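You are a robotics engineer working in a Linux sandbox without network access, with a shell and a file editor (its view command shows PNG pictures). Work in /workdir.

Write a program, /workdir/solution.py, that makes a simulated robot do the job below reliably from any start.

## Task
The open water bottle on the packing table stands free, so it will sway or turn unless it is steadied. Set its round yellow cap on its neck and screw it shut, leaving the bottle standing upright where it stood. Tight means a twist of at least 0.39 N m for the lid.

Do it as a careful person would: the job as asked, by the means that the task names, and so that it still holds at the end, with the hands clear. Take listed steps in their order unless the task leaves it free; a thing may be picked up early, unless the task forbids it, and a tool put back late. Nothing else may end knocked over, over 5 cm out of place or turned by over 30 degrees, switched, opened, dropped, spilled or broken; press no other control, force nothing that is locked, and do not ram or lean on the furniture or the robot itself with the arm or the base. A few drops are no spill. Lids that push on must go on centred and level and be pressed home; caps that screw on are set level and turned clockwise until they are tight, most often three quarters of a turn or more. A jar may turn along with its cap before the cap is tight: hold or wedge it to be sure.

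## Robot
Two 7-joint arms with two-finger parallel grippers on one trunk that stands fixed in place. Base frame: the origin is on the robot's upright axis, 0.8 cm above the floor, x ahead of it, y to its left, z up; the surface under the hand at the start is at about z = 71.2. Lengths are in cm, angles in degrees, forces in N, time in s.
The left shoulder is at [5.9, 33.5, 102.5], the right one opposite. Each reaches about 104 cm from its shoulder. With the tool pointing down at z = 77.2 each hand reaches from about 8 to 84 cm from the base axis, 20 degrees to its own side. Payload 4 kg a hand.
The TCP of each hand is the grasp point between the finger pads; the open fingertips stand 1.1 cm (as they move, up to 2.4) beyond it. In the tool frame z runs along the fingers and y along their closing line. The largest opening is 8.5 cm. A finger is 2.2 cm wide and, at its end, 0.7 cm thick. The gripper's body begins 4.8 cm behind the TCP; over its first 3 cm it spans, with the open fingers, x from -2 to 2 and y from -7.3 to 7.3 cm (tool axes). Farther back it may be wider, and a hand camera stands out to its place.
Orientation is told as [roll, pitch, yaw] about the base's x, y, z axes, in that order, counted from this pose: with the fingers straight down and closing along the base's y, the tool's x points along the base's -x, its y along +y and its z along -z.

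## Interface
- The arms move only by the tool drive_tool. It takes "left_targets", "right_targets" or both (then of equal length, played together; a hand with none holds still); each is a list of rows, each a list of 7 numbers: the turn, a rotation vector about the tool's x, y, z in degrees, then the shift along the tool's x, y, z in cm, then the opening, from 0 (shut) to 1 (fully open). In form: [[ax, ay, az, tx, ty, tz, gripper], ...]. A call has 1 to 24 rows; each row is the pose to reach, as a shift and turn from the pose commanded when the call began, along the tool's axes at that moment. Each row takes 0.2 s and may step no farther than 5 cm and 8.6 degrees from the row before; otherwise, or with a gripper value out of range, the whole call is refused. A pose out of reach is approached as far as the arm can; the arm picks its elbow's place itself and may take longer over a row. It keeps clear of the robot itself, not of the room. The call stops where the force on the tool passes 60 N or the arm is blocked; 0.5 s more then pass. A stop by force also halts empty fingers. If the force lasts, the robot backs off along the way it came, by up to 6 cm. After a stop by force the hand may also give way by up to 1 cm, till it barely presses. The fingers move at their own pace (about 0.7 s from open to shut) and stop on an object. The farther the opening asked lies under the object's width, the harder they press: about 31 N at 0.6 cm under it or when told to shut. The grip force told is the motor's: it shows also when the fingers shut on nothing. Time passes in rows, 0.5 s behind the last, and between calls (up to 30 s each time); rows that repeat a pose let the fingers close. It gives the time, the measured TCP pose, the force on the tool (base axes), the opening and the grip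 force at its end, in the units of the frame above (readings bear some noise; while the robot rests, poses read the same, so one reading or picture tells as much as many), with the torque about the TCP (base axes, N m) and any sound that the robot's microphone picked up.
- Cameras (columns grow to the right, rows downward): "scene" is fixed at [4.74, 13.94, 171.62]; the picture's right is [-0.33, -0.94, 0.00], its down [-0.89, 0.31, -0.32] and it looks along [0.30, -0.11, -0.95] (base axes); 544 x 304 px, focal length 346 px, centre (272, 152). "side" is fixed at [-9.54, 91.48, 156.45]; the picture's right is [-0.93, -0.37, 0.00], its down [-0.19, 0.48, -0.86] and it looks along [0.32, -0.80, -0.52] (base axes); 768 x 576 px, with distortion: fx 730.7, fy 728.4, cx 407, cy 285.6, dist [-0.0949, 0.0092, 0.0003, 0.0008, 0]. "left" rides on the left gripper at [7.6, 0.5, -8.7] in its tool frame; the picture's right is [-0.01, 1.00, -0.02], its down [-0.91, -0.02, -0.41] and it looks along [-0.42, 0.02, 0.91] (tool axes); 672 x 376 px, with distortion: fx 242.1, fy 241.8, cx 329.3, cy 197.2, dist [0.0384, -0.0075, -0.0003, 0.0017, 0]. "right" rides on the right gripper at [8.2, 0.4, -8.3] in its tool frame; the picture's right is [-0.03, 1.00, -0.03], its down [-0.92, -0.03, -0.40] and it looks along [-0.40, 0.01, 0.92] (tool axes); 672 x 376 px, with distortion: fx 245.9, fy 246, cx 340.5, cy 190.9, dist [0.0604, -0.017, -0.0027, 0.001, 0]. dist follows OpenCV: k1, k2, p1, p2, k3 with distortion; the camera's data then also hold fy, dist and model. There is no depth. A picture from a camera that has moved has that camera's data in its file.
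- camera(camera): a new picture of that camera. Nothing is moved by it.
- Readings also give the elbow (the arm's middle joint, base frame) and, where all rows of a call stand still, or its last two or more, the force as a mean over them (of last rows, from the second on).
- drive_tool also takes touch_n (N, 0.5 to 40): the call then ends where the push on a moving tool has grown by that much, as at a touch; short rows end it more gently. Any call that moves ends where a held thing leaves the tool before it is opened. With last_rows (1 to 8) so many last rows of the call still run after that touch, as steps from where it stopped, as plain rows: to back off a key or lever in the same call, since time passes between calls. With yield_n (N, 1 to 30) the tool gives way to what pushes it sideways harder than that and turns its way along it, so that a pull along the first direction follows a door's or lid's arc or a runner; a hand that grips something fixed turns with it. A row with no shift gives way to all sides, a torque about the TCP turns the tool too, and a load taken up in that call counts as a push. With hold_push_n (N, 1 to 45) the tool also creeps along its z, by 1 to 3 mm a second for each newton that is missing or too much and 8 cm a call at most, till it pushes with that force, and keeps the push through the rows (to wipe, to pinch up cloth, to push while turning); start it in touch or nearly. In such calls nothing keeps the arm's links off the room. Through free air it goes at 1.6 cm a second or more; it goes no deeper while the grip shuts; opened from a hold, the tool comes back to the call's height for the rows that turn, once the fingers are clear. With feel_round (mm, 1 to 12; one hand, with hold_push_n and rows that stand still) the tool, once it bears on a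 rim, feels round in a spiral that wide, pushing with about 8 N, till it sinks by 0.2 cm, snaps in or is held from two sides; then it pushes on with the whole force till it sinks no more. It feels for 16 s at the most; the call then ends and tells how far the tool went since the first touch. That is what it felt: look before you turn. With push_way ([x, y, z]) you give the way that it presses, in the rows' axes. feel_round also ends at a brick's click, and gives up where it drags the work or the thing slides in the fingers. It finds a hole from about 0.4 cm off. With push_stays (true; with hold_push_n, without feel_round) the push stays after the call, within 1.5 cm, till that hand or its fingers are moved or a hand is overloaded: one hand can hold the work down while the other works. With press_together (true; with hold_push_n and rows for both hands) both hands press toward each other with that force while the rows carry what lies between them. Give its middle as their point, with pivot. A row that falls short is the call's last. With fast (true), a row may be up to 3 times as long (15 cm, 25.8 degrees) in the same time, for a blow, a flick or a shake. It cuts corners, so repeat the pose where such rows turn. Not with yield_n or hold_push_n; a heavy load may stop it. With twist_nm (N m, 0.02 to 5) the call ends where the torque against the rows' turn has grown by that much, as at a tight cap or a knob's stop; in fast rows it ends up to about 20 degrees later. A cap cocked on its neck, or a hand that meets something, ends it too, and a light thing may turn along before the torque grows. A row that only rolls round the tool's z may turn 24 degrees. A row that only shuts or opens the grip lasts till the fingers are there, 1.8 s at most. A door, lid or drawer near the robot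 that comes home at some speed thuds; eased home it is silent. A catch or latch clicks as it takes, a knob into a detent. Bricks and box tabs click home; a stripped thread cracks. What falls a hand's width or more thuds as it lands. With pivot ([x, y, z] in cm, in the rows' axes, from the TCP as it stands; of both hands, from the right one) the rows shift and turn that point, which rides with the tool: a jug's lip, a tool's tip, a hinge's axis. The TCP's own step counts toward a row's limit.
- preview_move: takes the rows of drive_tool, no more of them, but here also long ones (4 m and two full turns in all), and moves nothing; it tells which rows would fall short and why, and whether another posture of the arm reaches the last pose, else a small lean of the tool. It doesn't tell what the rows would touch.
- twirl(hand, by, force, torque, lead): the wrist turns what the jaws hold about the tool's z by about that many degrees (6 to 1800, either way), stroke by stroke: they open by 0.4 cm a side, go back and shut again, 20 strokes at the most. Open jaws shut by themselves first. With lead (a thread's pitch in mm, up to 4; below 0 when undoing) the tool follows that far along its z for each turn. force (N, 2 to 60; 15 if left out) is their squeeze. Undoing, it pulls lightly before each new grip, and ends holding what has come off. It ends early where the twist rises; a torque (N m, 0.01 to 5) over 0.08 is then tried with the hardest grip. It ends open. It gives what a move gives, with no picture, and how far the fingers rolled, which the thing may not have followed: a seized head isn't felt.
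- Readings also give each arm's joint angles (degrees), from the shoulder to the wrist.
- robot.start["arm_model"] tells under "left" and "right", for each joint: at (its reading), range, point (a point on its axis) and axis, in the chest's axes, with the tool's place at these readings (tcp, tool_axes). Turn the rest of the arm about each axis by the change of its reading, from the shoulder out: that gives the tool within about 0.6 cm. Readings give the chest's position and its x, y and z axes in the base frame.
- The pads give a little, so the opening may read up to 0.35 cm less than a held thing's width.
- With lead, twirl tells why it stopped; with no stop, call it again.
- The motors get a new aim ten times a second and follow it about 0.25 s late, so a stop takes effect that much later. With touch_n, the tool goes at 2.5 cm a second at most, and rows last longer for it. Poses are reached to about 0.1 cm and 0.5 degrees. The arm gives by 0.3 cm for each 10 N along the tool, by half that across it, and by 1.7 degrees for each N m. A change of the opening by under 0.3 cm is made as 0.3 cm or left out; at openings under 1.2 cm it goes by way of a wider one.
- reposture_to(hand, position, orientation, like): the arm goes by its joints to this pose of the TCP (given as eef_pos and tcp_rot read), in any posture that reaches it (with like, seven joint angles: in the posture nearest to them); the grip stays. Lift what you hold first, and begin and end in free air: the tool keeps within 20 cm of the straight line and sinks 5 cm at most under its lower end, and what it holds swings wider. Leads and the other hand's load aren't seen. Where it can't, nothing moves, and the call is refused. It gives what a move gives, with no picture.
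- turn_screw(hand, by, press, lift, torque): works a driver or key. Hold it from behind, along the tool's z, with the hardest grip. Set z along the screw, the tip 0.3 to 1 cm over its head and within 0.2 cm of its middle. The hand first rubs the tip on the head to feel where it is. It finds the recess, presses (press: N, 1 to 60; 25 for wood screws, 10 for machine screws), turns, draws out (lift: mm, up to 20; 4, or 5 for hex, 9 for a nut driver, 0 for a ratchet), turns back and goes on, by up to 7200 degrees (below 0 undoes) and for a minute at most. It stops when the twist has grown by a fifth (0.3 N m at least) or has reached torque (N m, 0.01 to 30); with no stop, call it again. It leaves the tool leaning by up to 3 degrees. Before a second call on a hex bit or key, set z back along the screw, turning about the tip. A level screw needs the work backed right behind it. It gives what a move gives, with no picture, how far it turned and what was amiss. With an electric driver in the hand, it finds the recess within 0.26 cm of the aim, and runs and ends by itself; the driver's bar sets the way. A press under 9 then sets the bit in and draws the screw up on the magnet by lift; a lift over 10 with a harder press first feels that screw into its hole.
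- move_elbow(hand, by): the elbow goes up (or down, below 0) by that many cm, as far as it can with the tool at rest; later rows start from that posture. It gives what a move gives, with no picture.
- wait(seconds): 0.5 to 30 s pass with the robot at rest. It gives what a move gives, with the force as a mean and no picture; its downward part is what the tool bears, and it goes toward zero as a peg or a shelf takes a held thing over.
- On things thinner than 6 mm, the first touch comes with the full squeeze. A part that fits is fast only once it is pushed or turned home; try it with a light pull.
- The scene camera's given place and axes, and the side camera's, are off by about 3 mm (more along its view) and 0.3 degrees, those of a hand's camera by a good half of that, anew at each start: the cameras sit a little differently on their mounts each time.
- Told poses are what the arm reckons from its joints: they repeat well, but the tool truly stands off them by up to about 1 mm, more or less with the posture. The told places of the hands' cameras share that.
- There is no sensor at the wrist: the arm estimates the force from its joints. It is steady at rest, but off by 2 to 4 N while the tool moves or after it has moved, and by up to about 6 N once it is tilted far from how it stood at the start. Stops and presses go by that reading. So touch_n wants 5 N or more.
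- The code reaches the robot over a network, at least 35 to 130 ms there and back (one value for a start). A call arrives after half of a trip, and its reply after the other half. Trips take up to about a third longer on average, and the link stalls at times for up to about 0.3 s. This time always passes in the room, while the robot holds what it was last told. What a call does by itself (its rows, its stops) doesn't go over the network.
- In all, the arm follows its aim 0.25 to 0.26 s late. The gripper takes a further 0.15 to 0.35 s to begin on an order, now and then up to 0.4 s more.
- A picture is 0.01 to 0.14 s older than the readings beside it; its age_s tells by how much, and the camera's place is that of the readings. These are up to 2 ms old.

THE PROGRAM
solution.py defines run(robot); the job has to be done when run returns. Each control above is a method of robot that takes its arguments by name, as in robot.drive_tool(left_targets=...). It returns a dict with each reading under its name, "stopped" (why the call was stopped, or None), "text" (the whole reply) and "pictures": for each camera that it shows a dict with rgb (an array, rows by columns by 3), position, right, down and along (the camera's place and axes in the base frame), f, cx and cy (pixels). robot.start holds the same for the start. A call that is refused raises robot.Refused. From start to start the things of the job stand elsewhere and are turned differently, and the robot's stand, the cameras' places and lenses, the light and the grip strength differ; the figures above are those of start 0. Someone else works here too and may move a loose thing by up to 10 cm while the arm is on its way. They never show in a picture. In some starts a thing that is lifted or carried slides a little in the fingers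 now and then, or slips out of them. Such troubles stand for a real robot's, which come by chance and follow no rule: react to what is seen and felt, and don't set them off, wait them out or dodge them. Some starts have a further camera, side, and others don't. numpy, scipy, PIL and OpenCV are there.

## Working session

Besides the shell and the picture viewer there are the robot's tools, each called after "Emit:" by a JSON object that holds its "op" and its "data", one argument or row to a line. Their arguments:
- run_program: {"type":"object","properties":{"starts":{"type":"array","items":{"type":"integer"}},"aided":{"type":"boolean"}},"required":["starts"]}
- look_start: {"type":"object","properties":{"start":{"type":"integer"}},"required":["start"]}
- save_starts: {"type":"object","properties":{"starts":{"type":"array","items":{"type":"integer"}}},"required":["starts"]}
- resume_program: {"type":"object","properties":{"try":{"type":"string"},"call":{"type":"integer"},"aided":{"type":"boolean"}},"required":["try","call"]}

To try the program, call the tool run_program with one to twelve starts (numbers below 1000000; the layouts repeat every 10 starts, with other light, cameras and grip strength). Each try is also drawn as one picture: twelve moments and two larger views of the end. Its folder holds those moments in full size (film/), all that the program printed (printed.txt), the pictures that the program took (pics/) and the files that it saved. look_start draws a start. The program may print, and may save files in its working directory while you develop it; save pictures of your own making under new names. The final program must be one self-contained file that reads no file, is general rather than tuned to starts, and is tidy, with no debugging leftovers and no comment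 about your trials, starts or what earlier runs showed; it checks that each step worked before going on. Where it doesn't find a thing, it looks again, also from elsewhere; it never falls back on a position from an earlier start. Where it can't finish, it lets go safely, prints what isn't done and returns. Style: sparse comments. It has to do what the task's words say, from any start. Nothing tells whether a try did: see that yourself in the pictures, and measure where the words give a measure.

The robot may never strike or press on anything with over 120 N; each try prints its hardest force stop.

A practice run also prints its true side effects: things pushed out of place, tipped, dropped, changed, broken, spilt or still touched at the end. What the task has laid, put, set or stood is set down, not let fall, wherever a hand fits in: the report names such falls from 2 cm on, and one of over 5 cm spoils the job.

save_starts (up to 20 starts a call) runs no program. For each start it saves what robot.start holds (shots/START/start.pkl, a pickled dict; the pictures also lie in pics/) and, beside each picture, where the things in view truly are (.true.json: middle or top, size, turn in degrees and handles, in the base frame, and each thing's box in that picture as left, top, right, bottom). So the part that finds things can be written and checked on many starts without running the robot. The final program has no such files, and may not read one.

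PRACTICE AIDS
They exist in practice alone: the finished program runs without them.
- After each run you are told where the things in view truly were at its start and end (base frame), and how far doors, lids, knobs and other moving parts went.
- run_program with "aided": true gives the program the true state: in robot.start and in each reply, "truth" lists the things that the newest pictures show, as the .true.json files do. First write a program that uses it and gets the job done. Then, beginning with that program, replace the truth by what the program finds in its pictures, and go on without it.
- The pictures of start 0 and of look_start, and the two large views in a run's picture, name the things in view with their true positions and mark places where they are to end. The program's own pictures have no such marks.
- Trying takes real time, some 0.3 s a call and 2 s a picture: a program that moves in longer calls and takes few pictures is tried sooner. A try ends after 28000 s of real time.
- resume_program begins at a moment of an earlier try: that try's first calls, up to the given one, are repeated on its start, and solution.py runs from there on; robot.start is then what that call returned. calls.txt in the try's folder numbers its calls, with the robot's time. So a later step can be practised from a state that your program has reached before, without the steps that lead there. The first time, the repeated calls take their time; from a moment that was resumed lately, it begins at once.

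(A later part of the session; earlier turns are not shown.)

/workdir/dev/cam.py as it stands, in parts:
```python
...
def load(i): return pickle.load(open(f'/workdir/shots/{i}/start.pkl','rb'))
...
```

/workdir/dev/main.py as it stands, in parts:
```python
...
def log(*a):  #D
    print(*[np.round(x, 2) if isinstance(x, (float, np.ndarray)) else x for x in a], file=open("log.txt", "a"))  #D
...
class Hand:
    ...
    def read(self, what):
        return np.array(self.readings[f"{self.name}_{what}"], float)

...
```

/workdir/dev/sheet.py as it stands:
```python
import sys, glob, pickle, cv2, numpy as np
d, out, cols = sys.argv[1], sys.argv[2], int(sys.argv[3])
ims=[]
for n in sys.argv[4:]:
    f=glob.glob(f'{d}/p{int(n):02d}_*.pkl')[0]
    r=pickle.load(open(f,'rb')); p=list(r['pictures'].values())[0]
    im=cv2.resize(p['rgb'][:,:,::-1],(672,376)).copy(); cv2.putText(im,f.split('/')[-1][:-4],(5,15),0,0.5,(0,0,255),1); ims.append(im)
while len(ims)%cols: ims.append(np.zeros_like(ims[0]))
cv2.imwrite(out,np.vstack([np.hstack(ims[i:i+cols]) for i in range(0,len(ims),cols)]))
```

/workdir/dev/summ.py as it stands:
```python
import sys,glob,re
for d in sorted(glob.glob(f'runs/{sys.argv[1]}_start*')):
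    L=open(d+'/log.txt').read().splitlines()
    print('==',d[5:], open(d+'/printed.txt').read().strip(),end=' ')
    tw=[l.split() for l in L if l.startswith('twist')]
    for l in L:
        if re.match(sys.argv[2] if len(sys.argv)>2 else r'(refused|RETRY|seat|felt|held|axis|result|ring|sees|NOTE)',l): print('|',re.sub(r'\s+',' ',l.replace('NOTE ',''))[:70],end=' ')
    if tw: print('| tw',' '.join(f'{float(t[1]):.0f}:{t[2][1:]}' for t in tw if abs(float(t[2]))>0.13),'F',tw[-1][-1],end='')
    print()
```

Emit:
{"op": "run_program", "data": {
  "starts": [10,16,18,14,11,17],
  "aided": true
}}

```text
start 10: the program ran to its end; ended at 282 s after 185 calls; force stops 0; side effects: none; picture: runs/046_start10/film.png
truly, at the start (base frame, cm): water bottle middle [26.2, 12.2, 83.0], turned 163.0 degrees; storage box rear latch middle [55.5, 18.6, 86.4], turned to 92.0 degrees (shut 0.0, open 120.0); sponge middle [46.3, 34.1, 74.0]; cotton swab middle [61.0, 29.4, 77.4], turned 117.0 degrees; cotton swab middle [62.2, 27.9, 77.1], turned 93.0 degrees; cotton swab middle [61.3, 28.2, 76.5], turned -73.0 degrees; lid middle [45.8, -10.4, 73.0], turned 139.0 degrees; cotton swab middle [59.2, 29.5, 75.2], turned 109.0 degrees; cotton swab middle [63.0, 24.4, 77.2], turned 157.0 degrees; cotton swab middle [62.1, 27.3, 76.5], turned 116.0 degrees; cotton swab middle [58.5, 30.1, 74.5], turned 107.0 degrees; cotton swab middle [61.5, 27.6, 75.6], turned 119.0 degrees; storage box middle [71.4, 32.5, 85.0], turned 110.0 degrees; cotton swab middle [63.5, 28.6, 77.0], turned 149.0 degrees; cotton swab middle [63.7, 28.3, 76.7], turned -104.0 degrees; cotton swab middle [59.6, 29.6, 74.2], turned 89.0 degrees
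truly, at the end (base frame, cm): water bottle middle [26.4, 12.6, 83.0], turned 166.0 degrees; lid middle [26.6, 12.4, 94.3], turned 132.0 degrees; sponge middle [46.3, 34.1, 74.0]; storage box rear latch middle [55.5, 18.6, 86.4], turned to 92.0 degrees (shut 0.0, open 120.0); spare zip bag middle [52.0, 8.1, 72.8]; spare zip bag middle [51.9, 8.2, 72.5]; spare zip bag middle [51.7, 7.3, 72.5]; spare zip bag middle [51.8, 7.5, 72.7]; spare zip bag middle [52.2, 7.9, 72.6]; spare zip bag middle [52.3, 7.8, 72.4]; cotton swab middle [62.2, 21.9, 74.0], turned 114.0 degrees; cotton swab middle [63.9, 19.6, 74.1], turned 98.0 degrees; card packing tray middle [55.3, 51.7, 75.4], turned 93.0 degrees
truly, parts that move: storage box rear latch turns from 0 (shut) to 120 (open) degrees: 92 at the start, 92 to 92 on the way, 92 at the end
the cap couldn't be turned over onto the neck
Not confirmed: the bottle isn't seen standing capped in its place.

start 16: the program ran to its end; ended at 314 s after 234 calls; force stops 0; side effects: none; picture: runs/046_start16/film.png
truly, at the start (base frame, cm): water bottle middle [37.2, -4.0, 82.5], turned -140.0 degrees; storage box rear latch middle [60.0, 9.3, 85.9], turned to 92.0 degrees (shut 0.0, open 120.0); cotton swab pack middle [61.5, -38.6, 78.2], turned 87.0 degrees; cotton swab pack middle [61.8, -21.2, 78.2], turned 84.0 degrees; cotton swab pack middle [61.7, -33.3, 76.4], turned 87.0 degrees; cotton swab pack middle [62.6, -27.2, 76.4], turned 87.0 degrees; sponge middle [51.4, 23.4, 73.5]; cotton swab pack middle [62.5, -39.5, 76.4], turned 87.0 degrees; cotton swab pack middle [62.6, -32.7, 74.6], turned 87.0 degrees; cotton swab pack middle [63.9, -21.0, 76.4], turned 85.0 degrees; cotton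 swab pack middle [63.9, -26.7, 74.6], turned 87.0 degrees; cotton swab pack middle [63.6, -39.0, 74.6], turned 87.0 degrees; cotton swab middle [66.7, 19.5, 76.9], turned 111.0 degrees; cotton swab pack middle [63.3, -14.4, 76.4], turned 84.0 degrees; cotton swab pack middle [63.8, -31.8, 72.8], turned 87.0 degrees; cotton swab pack middle [64.6, -20.6, 74.6], turned 86.0 degrees
truly, at the end (base frame, cm): water bottle middle [37.3, -4.0, 82.5], turned -138.0 degrees; lid middle [37.3, -4.0, 92.9], turned -68.0 degrees; storage box rear latch middle [60.0, 9.3, 85.9], turned to 92.0 degrees (shut 0.0, open 120.0); sponge middle [51.4, 23.4, 73.5]; spare zip bag middle [55.3, -0.7, 72.2]; spare zip bag middle [55.0, -1.5, 72.0]; spare zip bag middle [55.3, -0.6, 72.0]; spare zip bag middle [55.1, -1.3, 72.2]; spare zip bag middle [55.5, -0.9, 72.1]; spare zip bag middle [55.6, -1.0, 71.9]; cotton swab pack middle [63.3, -14.4, 76.4], turned 84.0 degrees; cotton swab pack middle [63.7, -14.2, 74.6], turned 84.0 degrees; cotton swab pack middle [61.8, -21.2, 78.2], turned 84.0 degrees; cotton swab pack middle [65.6, -13.3, 72.8], turned 84.0 degrees; cotton swab pack middle [63.9, -21.0, 76.4], turned 85.0 degrees; cotton swab pack middle [64.6, -20.6, 74.6], turned 86.0 degrees
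truly, parts that move: storage box rear latch turns from 0 (shut) to 120 (open) degrees: 92 at the start, 92 to 92 on the way, 92 at the end

start 18: the program crashed; ended at 90 s after 71 calls; force stops 0; side effects: water bottle is still touched; picture: runs/046_start18/film.png
truly, at the start (base frame, cm): water bottle middle [47.7, 5.2, 81.9], turned -152.0 degrees; storage box rear latch middle [62.6, 22.6, 85.2], turned to 92.0 degrees (shut 0.0, open 120.0); lid middle [54.2, -3.2, 71.9], turned 84.0 degrees; cotton swab pack middle [68.0, -7.6, 77.5], turned 90.0 degrees; cotton swab pack middle [69.7, -24.9, 77.5], turned 93.0 degrees; cotton swab pack middle [69.4, -19.5, 75.7], turned 93.0 degrees; cotton swab pack middle [69.5, -13.4, 75.7], turned 93.0 degrees; cotton swab pack middle [70.9, -25.6, 75.7], turned 93.0 degrees; cotton swab pack middle [70.2, -18.9, 73.9], turned 93.0 degrees; cotton swab pack middle [70.1, -7.1, 75.7], turned 92.0 degrees
truly, at the end (base frame, cm): water bottle middle [47.7, 5.3, 81.9], turned -151.0 degrees; lid middle [47.7, 5.2, 92.5], turned 109.0 degrees; spare zip bag middle [58.9, 11.3, 71.4]; spare zip bag middle [59.0, 11.5, 71.5]; spare zip bag middle [59.2, 12.1, 71.6]; spare zip bag middle [59.4, 11.9, 71.4]; spare zip bag middle [59.1, 12.2, 71.3]; spare zip bag middle [59.5, 11.8, 71.3]; storage box rear latch middle [62.6, 22.6, 85.2], turned to 92.0 degrees (shut 0.0, open 120.0); cotton swab pack middle [68.7, -0.6, 75.7], turned 91.0 degrees; cotton swab pack middle [69.0, -0.3, 73.9], turned 91.0 degrees; cotton swab pack middle [68.0, -7.6, 77.5], turned 90.0 degrees; cotton swab pack middle [70.8, 0.8, 72.1], turned 91.0 degrees; cotton swab pack middle [70.1, -7.1, 75.7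], turned 92.0 degrees; cotton swab middle [71.5, 12.8, 71.5], turned 120.0 degrees; cotton swab pack middle [70.7, -6.6, 73.9], turned 93.0 degrees
truly, parts that move: storage box rear latch turns from 0 (shut) to 120 (open) degrees: 92 at the start, 92 to 92 on the way, 92 at the end
Traceback (most recent call last):
  File "solution.py", line 872, in run
    job.seat_upturned_cap(seat, right.pos, right.axes)
    ~~~~~~~~~~~~~~~~~~~~~^^^^^^^^^^^^^^^^^^^^^^^^^^^^^
  File "solution.py", line 688, in seat_upturned_cap
    right.follow(levelling)
    ~~~~~~~~~~~~^^^^^^^^^^^
  File "solution.py", line 349, in follow
    self.move(*pose, within=1)
    ~~~~~~~~~^^^^^^^^^^^^^^^^^
  File "solution.py", line 342, in move
    if self.travel(poses[:24]) and len(poses) <= 24 and norm(self.pos - pos) < within:
       ~~~~~~~~~~~^^^^^^^^^^^^
  File "solution.py", line 327, in travel
    raise Failed(f"the {self.name} arm was stopped ({stop})")
<run_path>.Failed: the right arm was stopped (stopped in row 12 (right hand): the arm was blocked (upper arm on something outside); the commanded pose is now the measured one)

start 14: the program ran to its end; ended at 198 s after 138 calls; force stops 0; side effects: none; picture: runs/046_start14/film.png
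truly, at the start (base frame, cm): water bottle middle [50.1, 17.3, 82.7], turned 15.0 degrees; lid middle [38.9, -13.3, 72.7], turned 33.0 degrees; storage box rear latch middle [62.8, 10.7, 86.0], turned to 92.0 degrees (shut 0.0, open 120.0)
truly, at the end (base frame, cm): 
truly, parts that move: storage box rear latch turns from 0 (shut) to 120 (open) degrees: 92 at the start, 92 to 92 on the way, 92 at the end
the right arm can't reach [36.0, -19.0, 79.0]
The hands may not be clear: the right arm was stopped (stopped in row 5 (right hand): the arm was blocked; the commanded pose is now the measured one)
Not confirmed: the bottle isn't seen standing capped in its place.

start 11: the program crashed; ended at 47 s after 37 calls; force stops 0; side effects: none; picture: runs/046_start11/film.png
truly, at the start (base frame, cm): water bottle middle [34.2, 18.3, 82.6], turned -6.0 degrees; storage box rear latch middle [64.7, 5.3, 85.9], turned to 92.0 degrees (shut 0.0, open 120.0); sponge middle [58.1, 18.4, 73.5]; cotton swab middle [71.4, 15.5, 76.9], turned 111.0 degrees; lid middle [44.7, -19.5, 72.6], turned 47.0 degrees; cotton swab middle [69.7, 15.8, 74.7], turned 103.0 degrees; cotton swab middle [69.0, 16.5, 74.0], turned 101.0 degrees; cotton swab middle [71.6, 14.3, 76.0], turned -79.0 degrees; cotton swab middle [72.4, 13.8, 76.6], turned 86.0 degrees; card packing tray middle [67.5, 37.0, 74.9], turned 104.0 degrees; cotton swab middle [72.2, 13.2, 76.0], turned 109.0 degrees; cotton swab middle [70.0, 15.9, 73.7], turned 83.0 degrees; cotton swab middle [71.2, 16.1, 74.2], turned 104.0 degrees; cotton swab middle [73.2, 18.5, 75.2], turned -134.0 degrees; cotton swab middle [71.7, 13.6, 75.1], turned 112.0 degrees; storage box middle [82.1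, 17.4, 84.5], turned 104.0 degrees
truly, at the end (base frame, cm): water bottle middle [34.2, 18.3, 82.6], turned -6.0 degrees; storage box rear latch middle [64.7, 5.3, 85.9], turned to 92.0 degrees (shut 0.0, open 120.0); cotton swab middle [72.8, 10.2, 76.7], turned 151.0 degrees; cotton swab middle [74.2, 6.1, 75.4], turned 127.0 degrees; cotton swab middle [73.3, 6.0, 75.1], turned 141.0 degrees; cotton swab middle [72.7, 5.8, 74.9], turned 98.0 degrees; cotton swab middle [74.1, 3.8, 74.7], turned 146.0 degrees; cotton swab middle [74.3, 5.8, 74.7], turned 110.0 degrees; storage box middle [82.1, 17.4, 84.5], turned 104.0 degrees; cotton swab middle [72.9, 7.2, 74.5], turned 75.0 degrees; cotton swab middle [78.8, 6.9, 76.4], turned 109.0 degrees; cotton swab middle [79.2, 4.5, 76.0], turned 153.0 degrees; cotton swab middle [78.7, 5.7, 76.0], turned 145.0 degrees; cotton swab middle [78.2, 6.5, 75.7], turned 99.0 degrees; cotton swab middle [73.9, 12.2, 75.9], turned 96.0 degrees; cotton swab middle [74.5, 5.2, 73.8], turned 116.0 degrees
truly, parts that move: storage box rear latch turns from 0 (shut) to 120 (open) degrees: 92 at the start, 92 to 92 on the way, 92 at the end
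Traceback (most recent call last):
  File "solution.py", line 853, in run
    job.hold_bottle()
    ~~~~~~~~~~~~~~~^^
  File "solution.py", line 482, in hold_bottle
    self.find_bottle(views)
    ~~~~~~~~~~~~~~~~^^^^^^^
  File "solution.py", line 455, in find_bottle
    raise Failed("the bottle wasn't found")
<run_path>.Failed: the bottle wasn't found

start 17: the program crashed; ended at 90 s after 70 calls; force stops 0; side effects: water bottle is still touched; water bottle/cap is still touched; picture: runs/046_start17/film.png
truly, at the start (base frame, cm): water bottle middle [72.1, 8.0, 83.2], turned -121.0 degrees
truly, at the end (base frame, cm): water bottle middle [72.2, 7.9, 83.2], turned -120.0 degrees; lid middle [72.3, 8.0, 93.8], turned 91.0 degrees; spare zip bag middle [88.5, 5.0, 72.7]; spare zip bag middle [88.8, 5.8, 72.9]; spare zip bag middle [88.6, 5.2, 72.8]; spare zip bag middle [88.7, 5.9, 72.6]; spare zip bag middle [89.0, 5.6, 72.7]; spare zip bag middle [89.1, 5.5, 72.6]; storage box rear latch middle [91.9, 16.4, 86.5], turned to 92.0 degrees (shut 0.0, open 120.0); sponge middle [81.5, 31.1, 74.2]; cotton swab middle [99.7, 18.0, 75.5], turned 107.0 degrees; cotton swab middle [98.6, 20.0, 74.2], turned 116.0 degrees; cotton swab middle [100.3, 18.3, 75.7], turned 150.0 degrees; cotton swab middle [99.7, 19.5, 75.1], turned 83.0 degrees; cotton swab middle [99.2, 22.4, 77.3], turned 159.0 degrees; cotton swab middle [95.3, 27.5, 75.3], turned 111.0 degrees
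truly, parts that move: storage box rear latch turns from 0 (shut) to 120 (open) degrees: 92 at the start, 92 to 92 on the way, 92 at the end
Traceback (most recent call last):
  File "solution.py", line 872, in run
    job.seat_upturned_cap(seat, right.pos, right.axes)
    ~~~~~~~~~~~~~~~~~~~~~^^^^^^^^^^^^^^^^^^^^^^^^^^^^^
  File "solution.py", line 686, in seat_upturned_cap
    raise Retry("the cap didn't come to rest on the bottle's mouth")
<run_path>.Retry: the cap didn't come to rest on the bottle's mouth
```

```bash
cd /workdir && cp dev/main.py solution.py; python dev/summ.py 046 '(RETRY|seat|felt|plan|NOTE (hollow|---|tight))' | sed 's/| tw.*//' | grep -v '^  ' | cut -c1-800
```

```text
== 046_start10 the cap couldn't be turned over onto the neck
Not confirmed: the bottle isn't seen standing capped in its place. | plan [ 3.57 19.44 30.41 0. ] 30.41 | hollow 0.90824956 | seat [-0.03 0.09 0.53] [ 0.8 -0.9 -0.8] | felt [ 0.04 0.53 -0.06] [-0.3 -7.9 8. ] None | ---- real | ---- lookouts the cap wasn't found | plan [ 3.57 23.36 24.73 24. ] 24.73 | RETRY the cap isn't where it was | plan [ 3.57 19.51 30.19 24. ] 30.19 | hollow 0.48075953 | seat [-0. -0.03 1. ] [ 3.6 -7. -1.8] | felt [-0.48 0.03 0.51] [ 9.2 -9.7 4.1] None 
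== 046_start11 Traceback (most recent call last):
<run_path>.Failed: the bottle wasn't found 
== 046_start14 the right arm can't reach [36.0, -19.0, 79.0]
The hands may not be clear: the right arm was stopped (stopped in row 5 (right hand): the arm was blocked; the commanded pose is now the measured one)
Not confirmed: the bottle isn't seen standing capped in its place. | plan [ 3.51 21.23 31.17 2. ] 31.17 | hollow 0.93401116 | seat [-0.04 0.03 0.67] [-0.4 0.6 0. ] | felt [0.22 0.01 0.02] [-2.3 1.3 1. ] stopped in row 2 (right hand): it | ---- real | ---- lookouts the cap wasn't found | plan [ 3.32 30.26 74.44 24. ] 24.44 | RETRY the cap isn't where it was | plan [ 3.57 23.99 31.58 24. ] 31.58 
== 046_start16  | plan [ 3.42 2.91 -0.95 0. ] 29.05 | hollow 0.9254474 | seat [-0.04 0.15 0. ] [-0.7 0.3 0.5] | ---- real | ---- lookouts the cap wasn't found | plan [ 3.57 4.89 23.64 24. ] 23.64 | RETRY the cap isn't where it was | plan [ 3.42 2.59 59.27 24. ] 29.27 | hollow 0.5766003 | seat [0.05 0.04 0.72] [-1.1 0.3 1.1] | felt [-0.16 0.11 -0.01] [0.1 0.6 1.3] stopped in row 2 (right hand): i | tight 262.0 0.59 
== 046_start17 Traceback (most recent call last):
<run_path>.Retry: the cap didn't come to rest on the bottle's mouth | plan [ 2.81 10.09 17.39 22. ] 17.39 | hollow 0.9281378 | seat [-0. -0. -0.16] [-0.8 -0.3 0.1] 
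== 046_start18 Traceback (most recent call last):
<run_path>.Failed: the right arm was stopped (stopped in row 12 (right hand): the arm was blocked (upper arm on something outside); the commanded pose is now the measured one) | plan [ 3.32 2.95 -17.79 0. ] 32.21 | hollow 0.7103417 | seat [ 0.01 0.02 -0.02] [ 1. -1.1 2. ] 
```

```bash
cd /workdir && echo == 11; grep -E '^(find_bottle|approach)' runs/046_start11/log.txt; echo == 18; tail -4 runs/046_start18/log.txt | cut -c1-150; echo == 14;  grep -A200 'NOTE ---- real' runs/046_start14/log.txt | grep '^   ' | cut -c1-130; for s in 10 14 16; do echo == flip $s; grep -B200 'NOTE ---- real' runs/046_start$s/log.txt | grep -A22 '^seat' | grep '^   ' | sed 's/.*\] e [0-9.]* o [0-9.]* [0-9.]* //' | cut -c1-40 | uniq | sed -n '2,11p' | tr -d '\n'; echo; done; python dev/sheet.py runs/046_start11 dev/s.png 2 6 10; python - <<'E'
import cv2,pickle,glob,numpy as np
L=open('/workdir/runs/046_start18/log.txt').read().splitlines()
i=[k for k,l in enumerate(L) if 'hollow' in l][0]; n=int(L[i-2].split()[1])
ims=[pickle.load(open(glob.glob(f'/workdir/runs/046_start18/p{m:02d}*')[0],'rb'))['pictures']['right']['rgb'][:,:,::-1] for m in (n-1,n)]
s=cv2.imread('/workdir/dev/s.png'); cv2.imwrite('/workdir/dev/s.png',np.vstack([s,np.hstack(ims)]))
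E
```

```text
== 11
find_bottle [34.27 18.4  91.9 ] 1.2688042 [34.6  18.23 91.9 ] 0.7553144
approach 17 [35.63 10.94 92.12] 0.3881932
find_bottle [58.8  -5.33 92.4 ] 0.99086386 [58.47  1.83 92.4 ] 0.42628294
find_bottle [58.53 -1.33 91.8 ] 1.1142123 [58.03  3.67 91.8 ] 0.42498177
find_bottle [ 56.67 -17.6   90.1 ] 1.2092595 [60.   -5.93 90.1 ] 0.36455703
find_bottle [ 64.13 -19.2   91.9 ] 1.4147913 [ 63.97 -29.2   91.9 ] 0.33287114
find_bottle [ 54.8  -14.67  91.9 ] 1.6434163 [58.63 -2.   91.9 ] 0.47460547
find_bottle [ 67.07 -22.67  90.4 ] 2.0338857 [ 57.07 -16.5   90.4 ] 0.29740465
== 18
    83.7 r [47.72  5.34 94.38] e 0.49 o 3.13 18.5 [37, 40, -11, 68, 8, 72, -40] stopped in row 17 (right hand): the force on the tool changed by as mu
    85.0 r [47.72  5.34 94.38] e 0.0 o 5.51 0.0 [37, 40, -11, 68, 8, 72, -40]  
    86.0 r [47.55  5.27 99.38] e 0.15 o 5.51 0.1 [37, 38, -11, 63, 7, 80, -39]  
    90.0 r [48.21  5.11 97.69] e 1.45 o 5.51 0.1 [-19, 43, -65, 112, 6, 7, 44] stopped in row 12 (right hand): the arm was blocked (upper arm on some 
== 14
    158.0 r [ 60.34  -8.98 108.45] e 0.13 o 5.53 0.1 [24, 21, 1, 78, -1, 56, 2]  
    159.7 r [ 50.7    5.83 108.41] e 0.13 o 5.53 0.1 [38, 21, -5, 79, 3, 55, -2]  
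    162.7 r [ 65.06 -26.05 108.44] e 0.07 o 5.53 0.0 [12, 22, 8, 78, -5, 56, 5]  
    166.4 r [ 40.72  14.83 108.33] e 0.18 o 5.53 0.1 [47, 22, -11, 78, 6, 56, -4]  
    168.7 r [45.91 12.54 98.16] e 0.11 o 5.53 0.1 [61, 31, 6, 82, 16, 50, -50]  
    170.1 r [43.87 20.24 98.03] e 0.06 o 5.53 0.1 [66, 39, 7, 68, 16, 58, -54]  
    173.8 r [ 35.67 -20.44 100.73] e 0.19 o 5.53 0.0 [3, -1, 3, 121, -28, 57, 90]  
    174.8 r [ 35.41 -21.2  102.51] e 0.07 o 5.53 0.0 [3, -3, 4, 119, -27, 61, 88]  
    175.6 r [ 35.4  -21.18 102.48] e 0.04 o 5.53 0.2 [3, -3, 4, 119, -27, 61, 88]  
    179.2 r [45.96 12.5  98.11] e 0.11 o 5.53 0.0 [69, 32, 20, 82, 6, 49, -42]  
    180.5 r [43.83 20.14 98.12] e 0.11 o 5.53 0.1 [73, 39, 20, 69, 6, 56, -47]  
    183.5 r [ 38.25 -13.52 100.79] e 0.1 o 5.53 0.0 [52, -4, 21, 123, 2, 37, -1]  
    186.2 r [ 36.67 -17.78  84.02] e 5.47 o 5.53 0.0 [0, 21, -28, 145, -44, -10, 52]  
    187.3 r [ 36.67 -17.89  83.74] e 5.17 o 5.53 0.2 [-6, 23, -36, 145, -53, -14, 60]  
    188.3 r [ 36.63 -18.04  83.45] e 4.85 o 5.53 0.0 [-13, 27, -46, 145, -62, -18, 70]  
    189.2 r [ 36.61 -18.09  83.22] e 4.62 o 5.53 0.0 [-20, 33, -58, 145, -70, -28, 78]  
    190.0 r [ 36.66 -18.11  83.09] e 4.49 o 5.53 0.0 [-22, 36, -62, 145, -71, -31, 79]  
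    191.2 r [ 35.99 -18.49  84.97] e 0.06 o 5.53 0.1 [-25, 29, -63, 145, -79, -25, 86]  
    194.0 r [ 35.71 -17.96  97.45] e 1.66 o 5.53 0.0 [-62, 25, -109, 131, -133, -42, 138] stopped in row 5 (right hand): the arm w
    195.6 l [50.   17.63 83.6 ] e 0.01 o 8.47 0.1 [-32, 76, -12, 122, 87, -79, 17]  
    198.0 l [44.3  28.17 86.72] e 0.16 o 8.51 0.1 [-46, 70, -2, 123, 105, -84, 11]  
== flip 10
[56, 32, -16, 81, 9, 70, -42]  [56, 31, -16, 79, 9, 71, -42]  [56, 30, -16, 79, 9, 72, -42]  [56, 31, -16, 79, 9, 72, -42]  [56, 32, -16, 80, 9, 70, -42] stopped in[56, 32, -16, 80, 9, 70, -42]  [56, 30, -17, 76, 9, 76, -41]  [-14, 48, -78, 122, 9, 10, 52]  [-14, 101, -93, 103, 16, 41, 82]  [-14, 106, -90, 102, 19, 42, 85]  
== flip 14
[49, 56, 0, 28, 1, 93, -34]  [48, 57, 0, 29, 1, 93, -34]  [49, 56, 0, 29, 1, 93, -34]  [49, 56, 0, 33, 1, 89, -35]  [49, 56, 0, 33, 1, 89, -35] stopped in r[49, 56, 0, 34, 1, 89, -35]  [49, 58, 0, 21, 1, 100, -34]  [-1, 46, -56, 100, 3, 5, 44]  [-16, 101, -94, 94, 25, 17, 74]  [-16, 107, -93, 92, 28, 19, 79]  
== flip 16
[39, 21, -5, 98, 2, 61, -36] stopped in [39, 21, -5, 98, 2, 61, -36]  [39, 19, -5, 93, 2, 68, -36]  [-41, 32, -62, 129, -61, 28, 126]  [-35, 70, -54, 108, -40, 60, 136]  [-34, 76, -51, 106, -37, 58, 140]  [-35, 70, -54, 108, -40, 60, 136]  [-43, 60, -58, 102, -40, 73, 126]  [-33, 50, -38, 103, -52, 85, 47]  [-22, 45, -20, 103, -58, 95, -36]  
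```

View /workdir/dev/s.png

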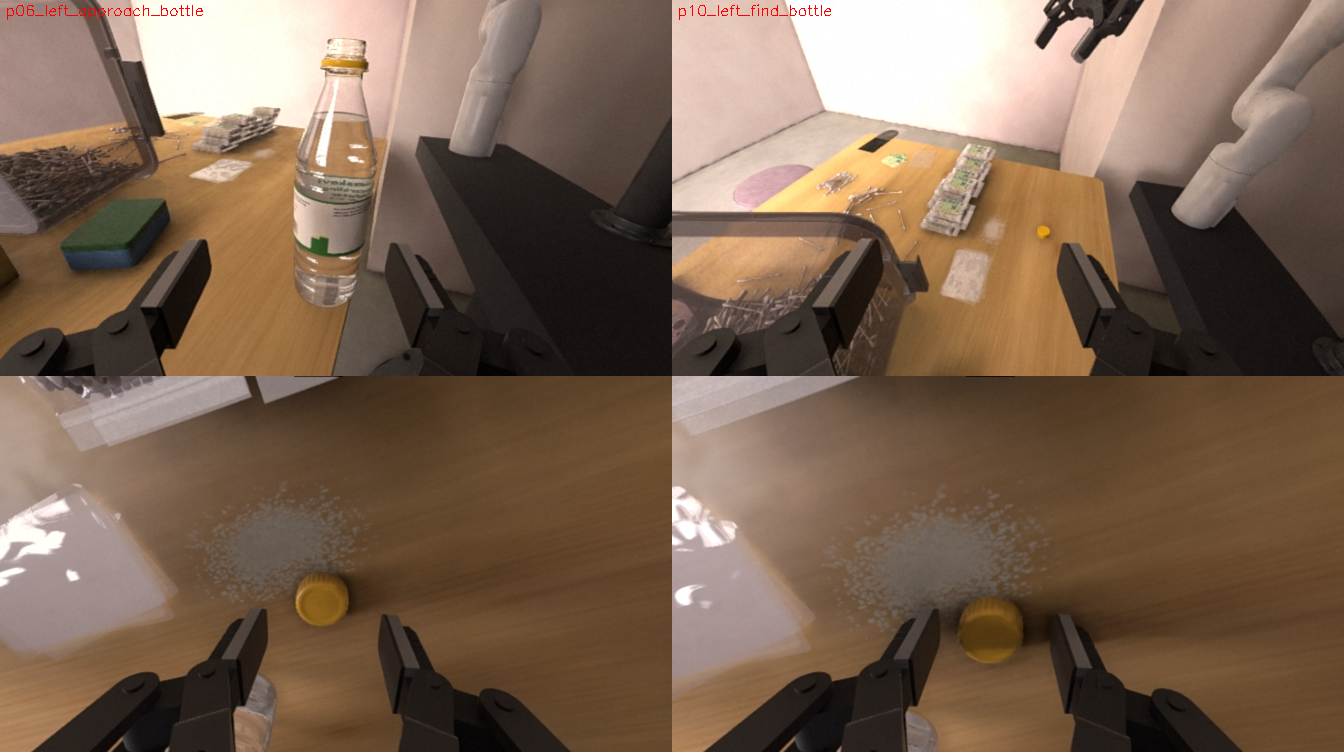

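```bash
cd /workdir && wc -l dev/main.py && sed -n 1,420p dev/main.py
```

```text
842 dev/main.py
"""Screw the yellow cap onto the water bottle: the left hand steadies, the right hand turns."""
import cv2
import numpy as np
from scipy import ndimage
from scipy.spatial.transform import Rotation

# Sizes in cm; heights on the bottle count from its foot.
BODY_R = 3.2
LABEL_Z = (6.3, 11.25)
RING_R, RING_H, RING_Z = 1.5, 0.42, 20.0
CAP_R, CAP_H = 1.53, 1.3
SEAT_OVER_RING = 1.31
RIM_OVER_SEAT = 0.67
PITCH = 0.36

GRASP_OVER_TOUCH = 0.48
HOLD_Z = 11.5
HOLD_OPENING = 5.3      # holds the twist without crushing the thin wall
CARRY_OPENING = 2.9     # fingers that go on closing would flick a slipping cap away
TIGHT_NM, AIM_NM = 0.39, 0.56
GIVE = 1.7              # degrees by which an arm gives for each N m
WRIST = 31.0
REACH = 71.8

Z = np.array([0.0, 0.0, 1.0])
TOOL_DOWN = np.diag([-1.0, 1.0, -1.0])
SHOULDER = {"left": np.array([5.9, 33.5, 102.5]), "right": np.array([5.9, -33.5, 102.5])}
TABLE = np.array([58.0, 0.0, 71.7])    # middle of the searched space
# The gripper as balls in its own frame: x, y, z, radius.
HAND = np.array([(0, s * y, z, r) for s in (-1, 1)
                 for y, z, r in ((3.3, 0.5, 1.4), (4.3, -3, 1.9), (4.6, -6.5, 2.2))]
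                + [(0, 0, -z, 4.6) for z in (11, 16, 21, 26, 31)]
                + [(8, 0, -9, 2.8), (5.5, 2.5, -17, 2.8), (5.5, -2.5, -17, 2.8)])


class Failed(Exception):
    """The job can't go on."""


class Retry(Exception):
    """The cap has to be found and fetched again."""


def log(*a):  #D
    print(*[np.round(x, 2) if isinstance(x, (float, np.ndarray)) else x for x in a], file=open("log.txt", "a"))  #D
# ---------------------------------------------------------------- geometry

def norm(v):
    return np.linalg.norm(v, axis=-1)


def unit(v):
    return v / (norm(v)[..., None] + 1e-9)


def way(heading):
    a = np.radians(heading)
    return np.stack([np.cos(a), np.sin(a), np.zeros_like(a)], -1)


def azimuth(v):
    return np.degrees(np.arctan2(v[1], v[0]))


def attitude(heading, lean):
    """Tool axes with the camera toward heading and the fingers raised that way by lean."""
    return Rotation.from_euler("yz", [lean, heading - 180], degrees=True).as_matrix() @ TOOL_DOWN


def cap_grasp(cap, heading, lean):
    """Pose that has the pads' lowest corner at the cap's axis, just above its lower edge."""
    axes, t = attitude(heading, lean), np.radians(lean)
    ahead = min(1.1 * np.cos(t) - 0.15, 1.3 * np.tan(t))
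    tips = cap + Z * (0.18 - CAP_H / 2 + 1.1 * np.sin(t)) + way(heading) * ahead
    return tips - 2.32 * axes[:, 2], axes


def wrist_offset(pos, axes):
    return pos - WRIST * axes[:, 2] - SHOULDER["right"]


def reaches(pos, axes):
    v = wrist_offset(pos, axes)
    return norm(v[:2]) > 25 and norm(v) < REACH


def within_reach(pos, axes):
    v = wrist_offset(pos, axes)
    excess = norm(v[:2]) - np.sqrt(REACH ** 2 - v[2] ** 2)
    return pos - max(excess, 0) * way(azimuth(v)), axes


def grid(centre, radius, step, heights=(0,)):
    n = int(radius / step + 0.5)
    side = np.arange(-n, n + 1) * step
    return centre + np.stack(np.meshgrid(side, side, heights), -1).reshape(-1, 3)


# ------------------------------------------------------------------ vision

class View:
    def __init__(self, picture):
        self.picture = picture
        self.eye = np.array(picture["position"], float)
        self.axes = np.array([picture[k] for k in ("right", "down", "along")], float)
        red, green, blue = cv2.split(cv2.GaussianBlur(picture["rgb"].astype(np.float32), (0, 0), 0.65))
        self.warm, self.blue = (red + green) / 2, blue
        self.yellow = np.log((self.warm + 12) / (blue + 12))
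        self.green = np.log((green + 12) / (red + 12))

    def project(self, points):
        pic = self.picture
        c = (points - self.eye) @ self.axes.T
        depth = np.where(c[..., 2] > 1, c[..., 2], np.nan)
        x, y = c[..., 0] / depth, c[..., 1] / depth
        k1, k2, p1, p2, k3 = pic.get("dist", [0] * 5)
        q = np.minimum(x * x + y * y, 2.5)
        s = 1 + q * (k1 + q * (k2 + q * k3))
        return (pic["cx"] + pic["f"] * (x * s + 2 * p1 * x * y + p2 * (q + 2 * x * x)),
                pic["cy"] + pic.get("fy", pic["f"]) * (y * s + 2 * p2 * x * y + p1 * (q + 2 * y * y)))

    def sample(self, image, points):
        """The image's values where these points show; NaN outside the picture."""
        column, row = self.project(points)
        return ndimage.map_coordinates(image, np.nan_to_num([row, column], nan=-9), order=1, cval=np.nan)

    def at_height(self, point, z):
        """The place at height z on the sight line through point."""
        return self.eye + (point - self.eye) * (z - self.eye[2]) / (point[2] - self.eye[2])

    def pixel_size(self, point):
        return norm(point - self.eye) / self.picture["f"]


def rim_normal(outward, sight):
    """Outward normal of a level circle's outline, square to the line of sight."""
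    return unit(outward * sight[..., 2:] - Z * (outward * sight).sum(-1, keepdims=True))


def bottle_contrast(view, rings, image, high, low, full):
    """Mean of image[high] - image[low], in units of full, for a bottle under each ring place.

    The points are given as (toward the camera, sideways, height)."""
    toward = unit((view.eye - rings[:, None]) * [1, 1, 0])
    p = np.array(high + low, float)
    values = view.sample(image, rings[:, None] + p[:, :1] * toward + p[:, 1:2] * np.cross(Z, toward)
                         + (p[:, 2:] - RING_Z) * Z)
    return np.nan_to_num(np.tanh((values[:, :len(high)] - values[:, len(high):]) / full)).mean(1)


def front(radius, height, n=3):
    return [(radius * np.cos(t), radius * np.sin(t), height) for t in np.linspace(-0.7, 0.7, n)]


def flank(side, heights, ahead=0.0):
    return [(ahead, side, z) for z in heights]


def bottle_score(view, rings):
    """Near 1 for a pale body on the wood, with a green-edged label and a yellow ring."""
    def yellower(high, low):
        return bottle_contrast(view, rings, view.yellow, high, low, 0.11)

    def paler(heights):
        return np.minimum(*[yellower(flank(s * (BODY_R + 0.7), heights), flank(s * (BODY_R - 0.7), heights))
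                            for s in (-1, 1)])

    band = np.minimum(*[bottle_contrast(view, rings, view.green, front(BODY_R, 6.7), front(BODY_R, z), 0.09)
                        for z in (4.5, 9.5)])
    return (0.2 * (paler((8, 9.2, 10.4)) + paler((1.5, 3.5)) + band)
            + 0.15 * yellower(front(RING_R, RING_Z), front(1.4, 18.6))
            + 0.05 * yellower(front(RING_R, RING_Z), front(-1.2, 22))
            + 0.1 * yellower(front(BODY_R, 5.3), front(BODY_R, 9.5))
            + 0.1 * yellower(front(BODY_R + 0.7, -0.7), front(BODY_R, 1.5)))


def fit_bottle(view, ring):
    """The ring's place from a close side view, by the edges of the ring and of the label."""
    def score(rings, d):
        def edge(image, high, low, full):
            return bottle_contrast(view, rings, image, high, low, full)

        total = 0
        for s in (-1, 1):
            z, inside = RING_Z + s * RING_H / 2, min(d, RING_H / 2)
            total += edge(view.yellow, front(RING_R, z - s * inside, 7), front(RING_R, z + s * d, 7), 0.6)
            total += edge(view.yellow, flank(s * (RING_R - d), [RING_Z]), flank(s * (RING_R + d), [RING_Z]), 0.6) / 2
            total += edge(view.yellow, flank(s * (wide + d), label, ahead), flank(s * (wide - d), label, ahead), 0.4)
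        total += edge(view.green, front(BODY_R, LABEL_Z[0] + 0.2, 7), front(BODY_R, LABEL_Z[0] - 0.1 - d, 7), 0.4)
        return total + edge(view.green, front(BODY_R, LABEL_Z[1], 7), front(BODY_R, LABEL_Z[1] - 0.4, 7), 0.2) / 2

    label = np.linspace(7, 11, 7)
    ahead = BODY_R ** 2 / max(norm((ring - view.eye)[:2]), 2 * BODY_R)
    wide = np.sqrt(BODY_R ** 2 - ahead ** 2)
    for radius, step, d in ((1.75, 0.25, 0.3), (0.42, 0.07, 0.12)):
        rings = grid(ring, radius, step, np.arange(-radius, radius + 0.01, step))
        ring = rings[score(rings, d).argmax()]
    return ring


def fit_ring(view, ring):
    """The neck ring seen from above, kept at the given height, and its contrast."""
    def score(rings, pixels):
        sight = view.eye - rings[:, None]
        wall = (outward * sight).sum(-1, keepdims=True) > RING_R
        d = rim_normal(outward, sight) * pixels * view.pixel_size(ring)
        outer = rings[:, None] + outward * RING_R + Z * np.where(wall, -RING_H / 2, RING_H / 2)
        inner = rings[:, None] + outward * (RING_R - 0.12) + Z * RING_H / 2
        steps = np.hstack([view.sample(image, outer - d) - view.sample(image, outer + d),
                           (view.sample(image, inner + d) - view.sample(image, inner - d))[:, 4:-4]])
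        return np.nan_to_num(np.tanh(steps / 40)).mean(1)

    image = view.warm - 0.7 * view.blue
    outward = way(azimuth(view.eye - ring) + np.linspace(-115, 115, 24))
    for reach, step, pixels in ((1.5, 0.05, 1.5), (0.1, 0.01, 1.0)):
        rings = grid(ring, reach, step)
        scores = score(rings, pixels)
        ring = rings[scores.argmax()]
    return ring, scores.max()


def cap_outline(view, caps, outward, radius=CAP_R):
    sight = view.eye - caps[..., None, :]
    wall = (outward * sight).sum(-1, keepdims=True) > radius
    points = caps[..., None, :] + outward * radius + Z * np.where(wall, -CAP_H / 2, CAP_H / 2 - 0.1)
    return points, rim_normal(outward, sight)


def cap_score(view, caps):
    """How much yellower a cap-sized patch is than all that surrounds it."""
    points, normals = cap_outline(view, caps, way(np.arange(0.0, 360, 30)))
    inside = np.sort(np.nan_to_num(view.sample(view.yellow, points - 0.55 * normals)), 1)
    outside = np.sort(np.nan_to_num(view.sample(view.yellow, points + 0.8 * normals), nan=9), 1)
    return np.tanh(2 * np.maximum(inside[:, :8].mean(1) - outside[:, -3:].mean(1), 0))


def fit_cap(view, cap):
    """The cap's middle, kept at the given height, and the radius that it seems to have there."""
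    radius, pixel = CAP_R, view.pixel_size(cap)
    outward = way(np.arange(0.0, 360, 5))
    caps = grid(cap, 0.7, 0.07)
    points, normals = cap_outline(view, caps, outward[::3])
    steps = view.sample(view.yellow, points - 0.15 * normals) - view.sample(view.yellow, points + 0.15 * normals)
    cap = caps[np.nan_to_num(np.tanh(steps / 0.6)).mean(1).argmax()]
    for _ in range(3):
        points, normals = cap_outline(view, cap, outward, radius)
        along = np.linspace(-3.5, 3.5, 29) * pixel
        spokes = points[:, None] + normals[:, None] * along[:, None]
        warm, blue = (np.nan_to_num(view.sample(image, spokes)) for image in (view.warm, view.blue))
        edge = np.hypot(np.maximum(warm[:, :-6] - warm[:, 6:], 0), 1.5 * np.maximum(blue[:, 6:] - blue[:, :-6], 0))
        offsets = along[3:-3][edge.argmax(1)]
        slopes, weights = np.c_[normals[:, :2], (normals * outward).sum(1)], np.ones(72)
        for _ in range(6):
            change = np.linalg.lstsq(slopes * weights[:, None], offsets * weights, rcond=None)[0]
            weights = 1 / np.hypot(1, (slopes @ change - offsets) / (0.5 * pixel))
        cap, radius = cap + [*change[:2], 0], radius + change[2]
    return cap, radius


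def range_cap(view, cap):
    """The cap's middle, with its distance taken from its size."""
    for _ in range(3):
        cap, radius = fit_cap(view, cap)
        cap = view.eye + (cap - view.eye) * CAP_R / radius
    return cap


def is_upturned(view, cap):
    """An upturned cap shows a hollow that is darker than its rim."""
    top, outward = cap + Z * CAP_H / 2, way(np.arange(0.0, 360, 15))
    inner = view.sample(view.warm, top + outward * np.linspace(0.2, 1.0, 9)[:, None, None])
    rim = view.sample(view.warm, top + outward * np.linspace(1.2, 1.45, 4)[:, None, None]).max(0)
    log("NOTE hollow", np.percentile(inner, 25) / np.median(rim))  #D
    return np.percentile(inner, 25) < 0.7 * np.median(rim)


def search(score, views, centre, radius, step, any_height=False, allowed=None):
    """The best place round centre and its score, summed over the views."""
    def total(places):
        return sum(np.maximum(score(view, places), 0) for view in views)

    places = grid(centre, radius, step, (-0.7, 0.7) if any_height else (0,))
    if allowed:
        places = places[allowed(places)]
    scores, peaks = total(places), []
    for _ in range(8):
        peak = places[scores.argmax()]
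        scores[norm(places - peak) < 3] = -1
        peaks.append(grid(peak, 1.4 * step, step / 3, np.linspace(-0.9, 0.9, 7) if any_height else (0,)))
    places = np.vstack(peaks)
    scores = total(places)
    return places[scores.argmax()], scores.max()


# ------------------------------------------------------------------ motion

class Hand:
    def __init__(self, robot, name, readings):
        self.robot, self.name, self.readings = robot, name, readings
        self.asked = 8.5

    def read(self, what):
        return np.array(self.readings[f"{self.name}_{what}"], float)

    @property
    def pos(self):
        return self.read("eef_pos")

    @property
    def axes(self):
        return Rotation.from_euler("xyz", self.read("tcp_rot"), degrees=True).as_matrix() @ TOOL_DOWN

    def drive(self, poses, **options):
        """Run through up to 24 poses; returns why the call stopped, or ''."""
        start, frame = self.pos, self.axes
        rows = [[*Rotation.from_matrix(frame.T @ axes).as_rotvec(degrees=True), *(frame.T @ (pos - start)),
                 self.asked / 8.5] for pos, axes in poses]
        reply = self.robot.drive_tool(**{f"{self.name}_targets": np.array(rows).tolist()}, **options)
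        self.readings.update(reply)
        log("   ", reply["time"], self.name[0], self.pos, "e", norm(self.pos - poses[-1][0]), "o", self.read("opening"), self.read("finger_force"), np.round(self.read("joint angles")).astype(int).tolist(), (reply["stopped"] or "")[:70], reply.get("sound", ""))  #D
        return reply["stopped"] or ""

    def travel(self, poses):
        """Like drive, where nothing should be in the way; False if a held thing shifted."""
        stop = self.drive(poses)
        if stop and "left the tool" not in stop:
            raise Failed(f"the {self.name} arm was stopped ({stop})")
        return not stop

    def line(self, pos, axes, step):
        start, frame = self.pos, self.axes
        turn = Rotation.from_matrix(axes @ frame.T).as_rotvec()
        n = int(np.ceil(max(norm(pos - start) / step, np.degrees(norm(turn)) / 7.5, 1)))
        return [(start + (pos - start) * s, Rotation.from_rotvec(turn * s).as_matrix() @ frame)
                for s in np.arange(1, n + 1) / n]

    def move(self, pos, axes=None, step=3.0, within=0.5):
        """Go straight to a pose, correcting until it is reached."""
        pos, axes = np.array(pos, float), self.axes if axes is None else axes
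        for _ in range(5):
            poses = self.line(pos, axes, step)
            if self.travel(poses[:24]) and len(poses) <= 24 and norm(self.pos - pos) < within:
                return
        if norm(self.pos - pos) > max(within, 0.5):
            raise Failed(f"the {self.name} arm can't reach {np.round(pos).tolist()}")

    def follow(self, poses):
        for pose in poses:
            self.move(*pose, within=1)

    def take_posture(self, pos, axes, joints, detours):
        orientation = Rotation.from_matrix(axes @ TOOL_DOWN).as_euler("xyz", degrees=True).tolist()
        for start in [self.pos[:2], *detours]:
            self.move([*start, 114], within=5)
            try:
                reply = self.robot.reposture_to(hand=self.name, position=pos, orientation=orientation, like=joints)
            except self.robot.Refused:
                log("refused", self.name, start)  #D
                continue
            self.readings.update(reply)
            log("posture", reply["time"], self.name, self.pos, self.read("joint angles"), reply["stopped"])  #D
            if norm(self.pos - pos) < 3:
                return
        raise Failed(f"the {self.name} arm can't take its working posture")

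    def lower(self, pos, axes):
        """Go gently toward pos; tells whether something was touched on the way."""
        for _ in range(3):
            stop = self.drive(self.line(pos, axes, 0.15)[:24], touch_n=6)
            if "left the tool" not in stop and (stop or norm(self.pos - pos) < 0.3):
                break
        return bool(stop)

    def grip(self, opening):
        self.asked = opening
        for _ in range(3):
            if not self.drive([(self.pos, self.axes)]):
                break

    def turn(self, centre, angle, step, pitch=0.0):
        """Turn clockwise round the upright through centre, sinking by pitch for each turn."""
        poses = []
        for a in np.linspace(0, angle, int(abs(angle) / step) + 2)[1:]:
            spin = Rotation.from_euler("z", -a, degrees=True).as_matrix()
            poses.append((centre + spin @ (self.pos - centre) - Z * pitch * a / 360, spin @ self.axes))
        self.travel(poses)

    def turned_since(self, axes):
        return -Rotation.from_matrix(self.axes @ axes.T).as_rotvec(degrees=True)[2]


# --------------------------------------------------------------------- job

class Job:
    def __init__(self, robot):
        self.robot = robot
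        self.readings = dict(robot.start)
        self.left = Hand(robot, "left", self.readings)
        self.right = Hand(robot, "right", self.readings)
        self.fixed_cameras = [name for name in ("scene", "side") if name in robot.start["pictures"]]
        self.ring = None        # middle of the bottle's neck ring
        self.lean = None        # of the right hand, from taking the cap to the last stroke
        self.sides = None       # sideways offsets of the two views that locate cap and neck
        self.in_hand = None     # the held cap in the tool's frame
        self.in_view = None     # the same, as one close picture shows it
        self.taken_at = None    # the pose of the pick, while the cap is carried
        self.picks = 0
        self.upturned = False   # the held cap's open side is up

    def look(self, camera):
        rep = self.robot.camera(camera=camera)  #D
        self.n = getattr(self, "n", 0) + 1; tag = __import__("sys")._getframe(1).f_code.co_name  #D
        __import__("pickle").dump(rep, open(f"p{self.n:02d}_{camera}_{tag}.pkl", "wb"))  #D
        t = rep.get("truth") or []; t = t["things"] if isinstance(t, dict) else t  #D
        log("pic", self.n, camera, tag, [(o["centre"], o.get("yaw"), o.get("tilt")) for o in t if o["name"] in ("lid", "water bottle")])  #D
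        return View(rep["pictures"][camera])  #D
        return View(self.robot.camera(camera=camera)["pictures"][camera])

    def look_all(self):
        return [self.look(name) for name in ["left", "right"] + self.fixed_cameras]
```

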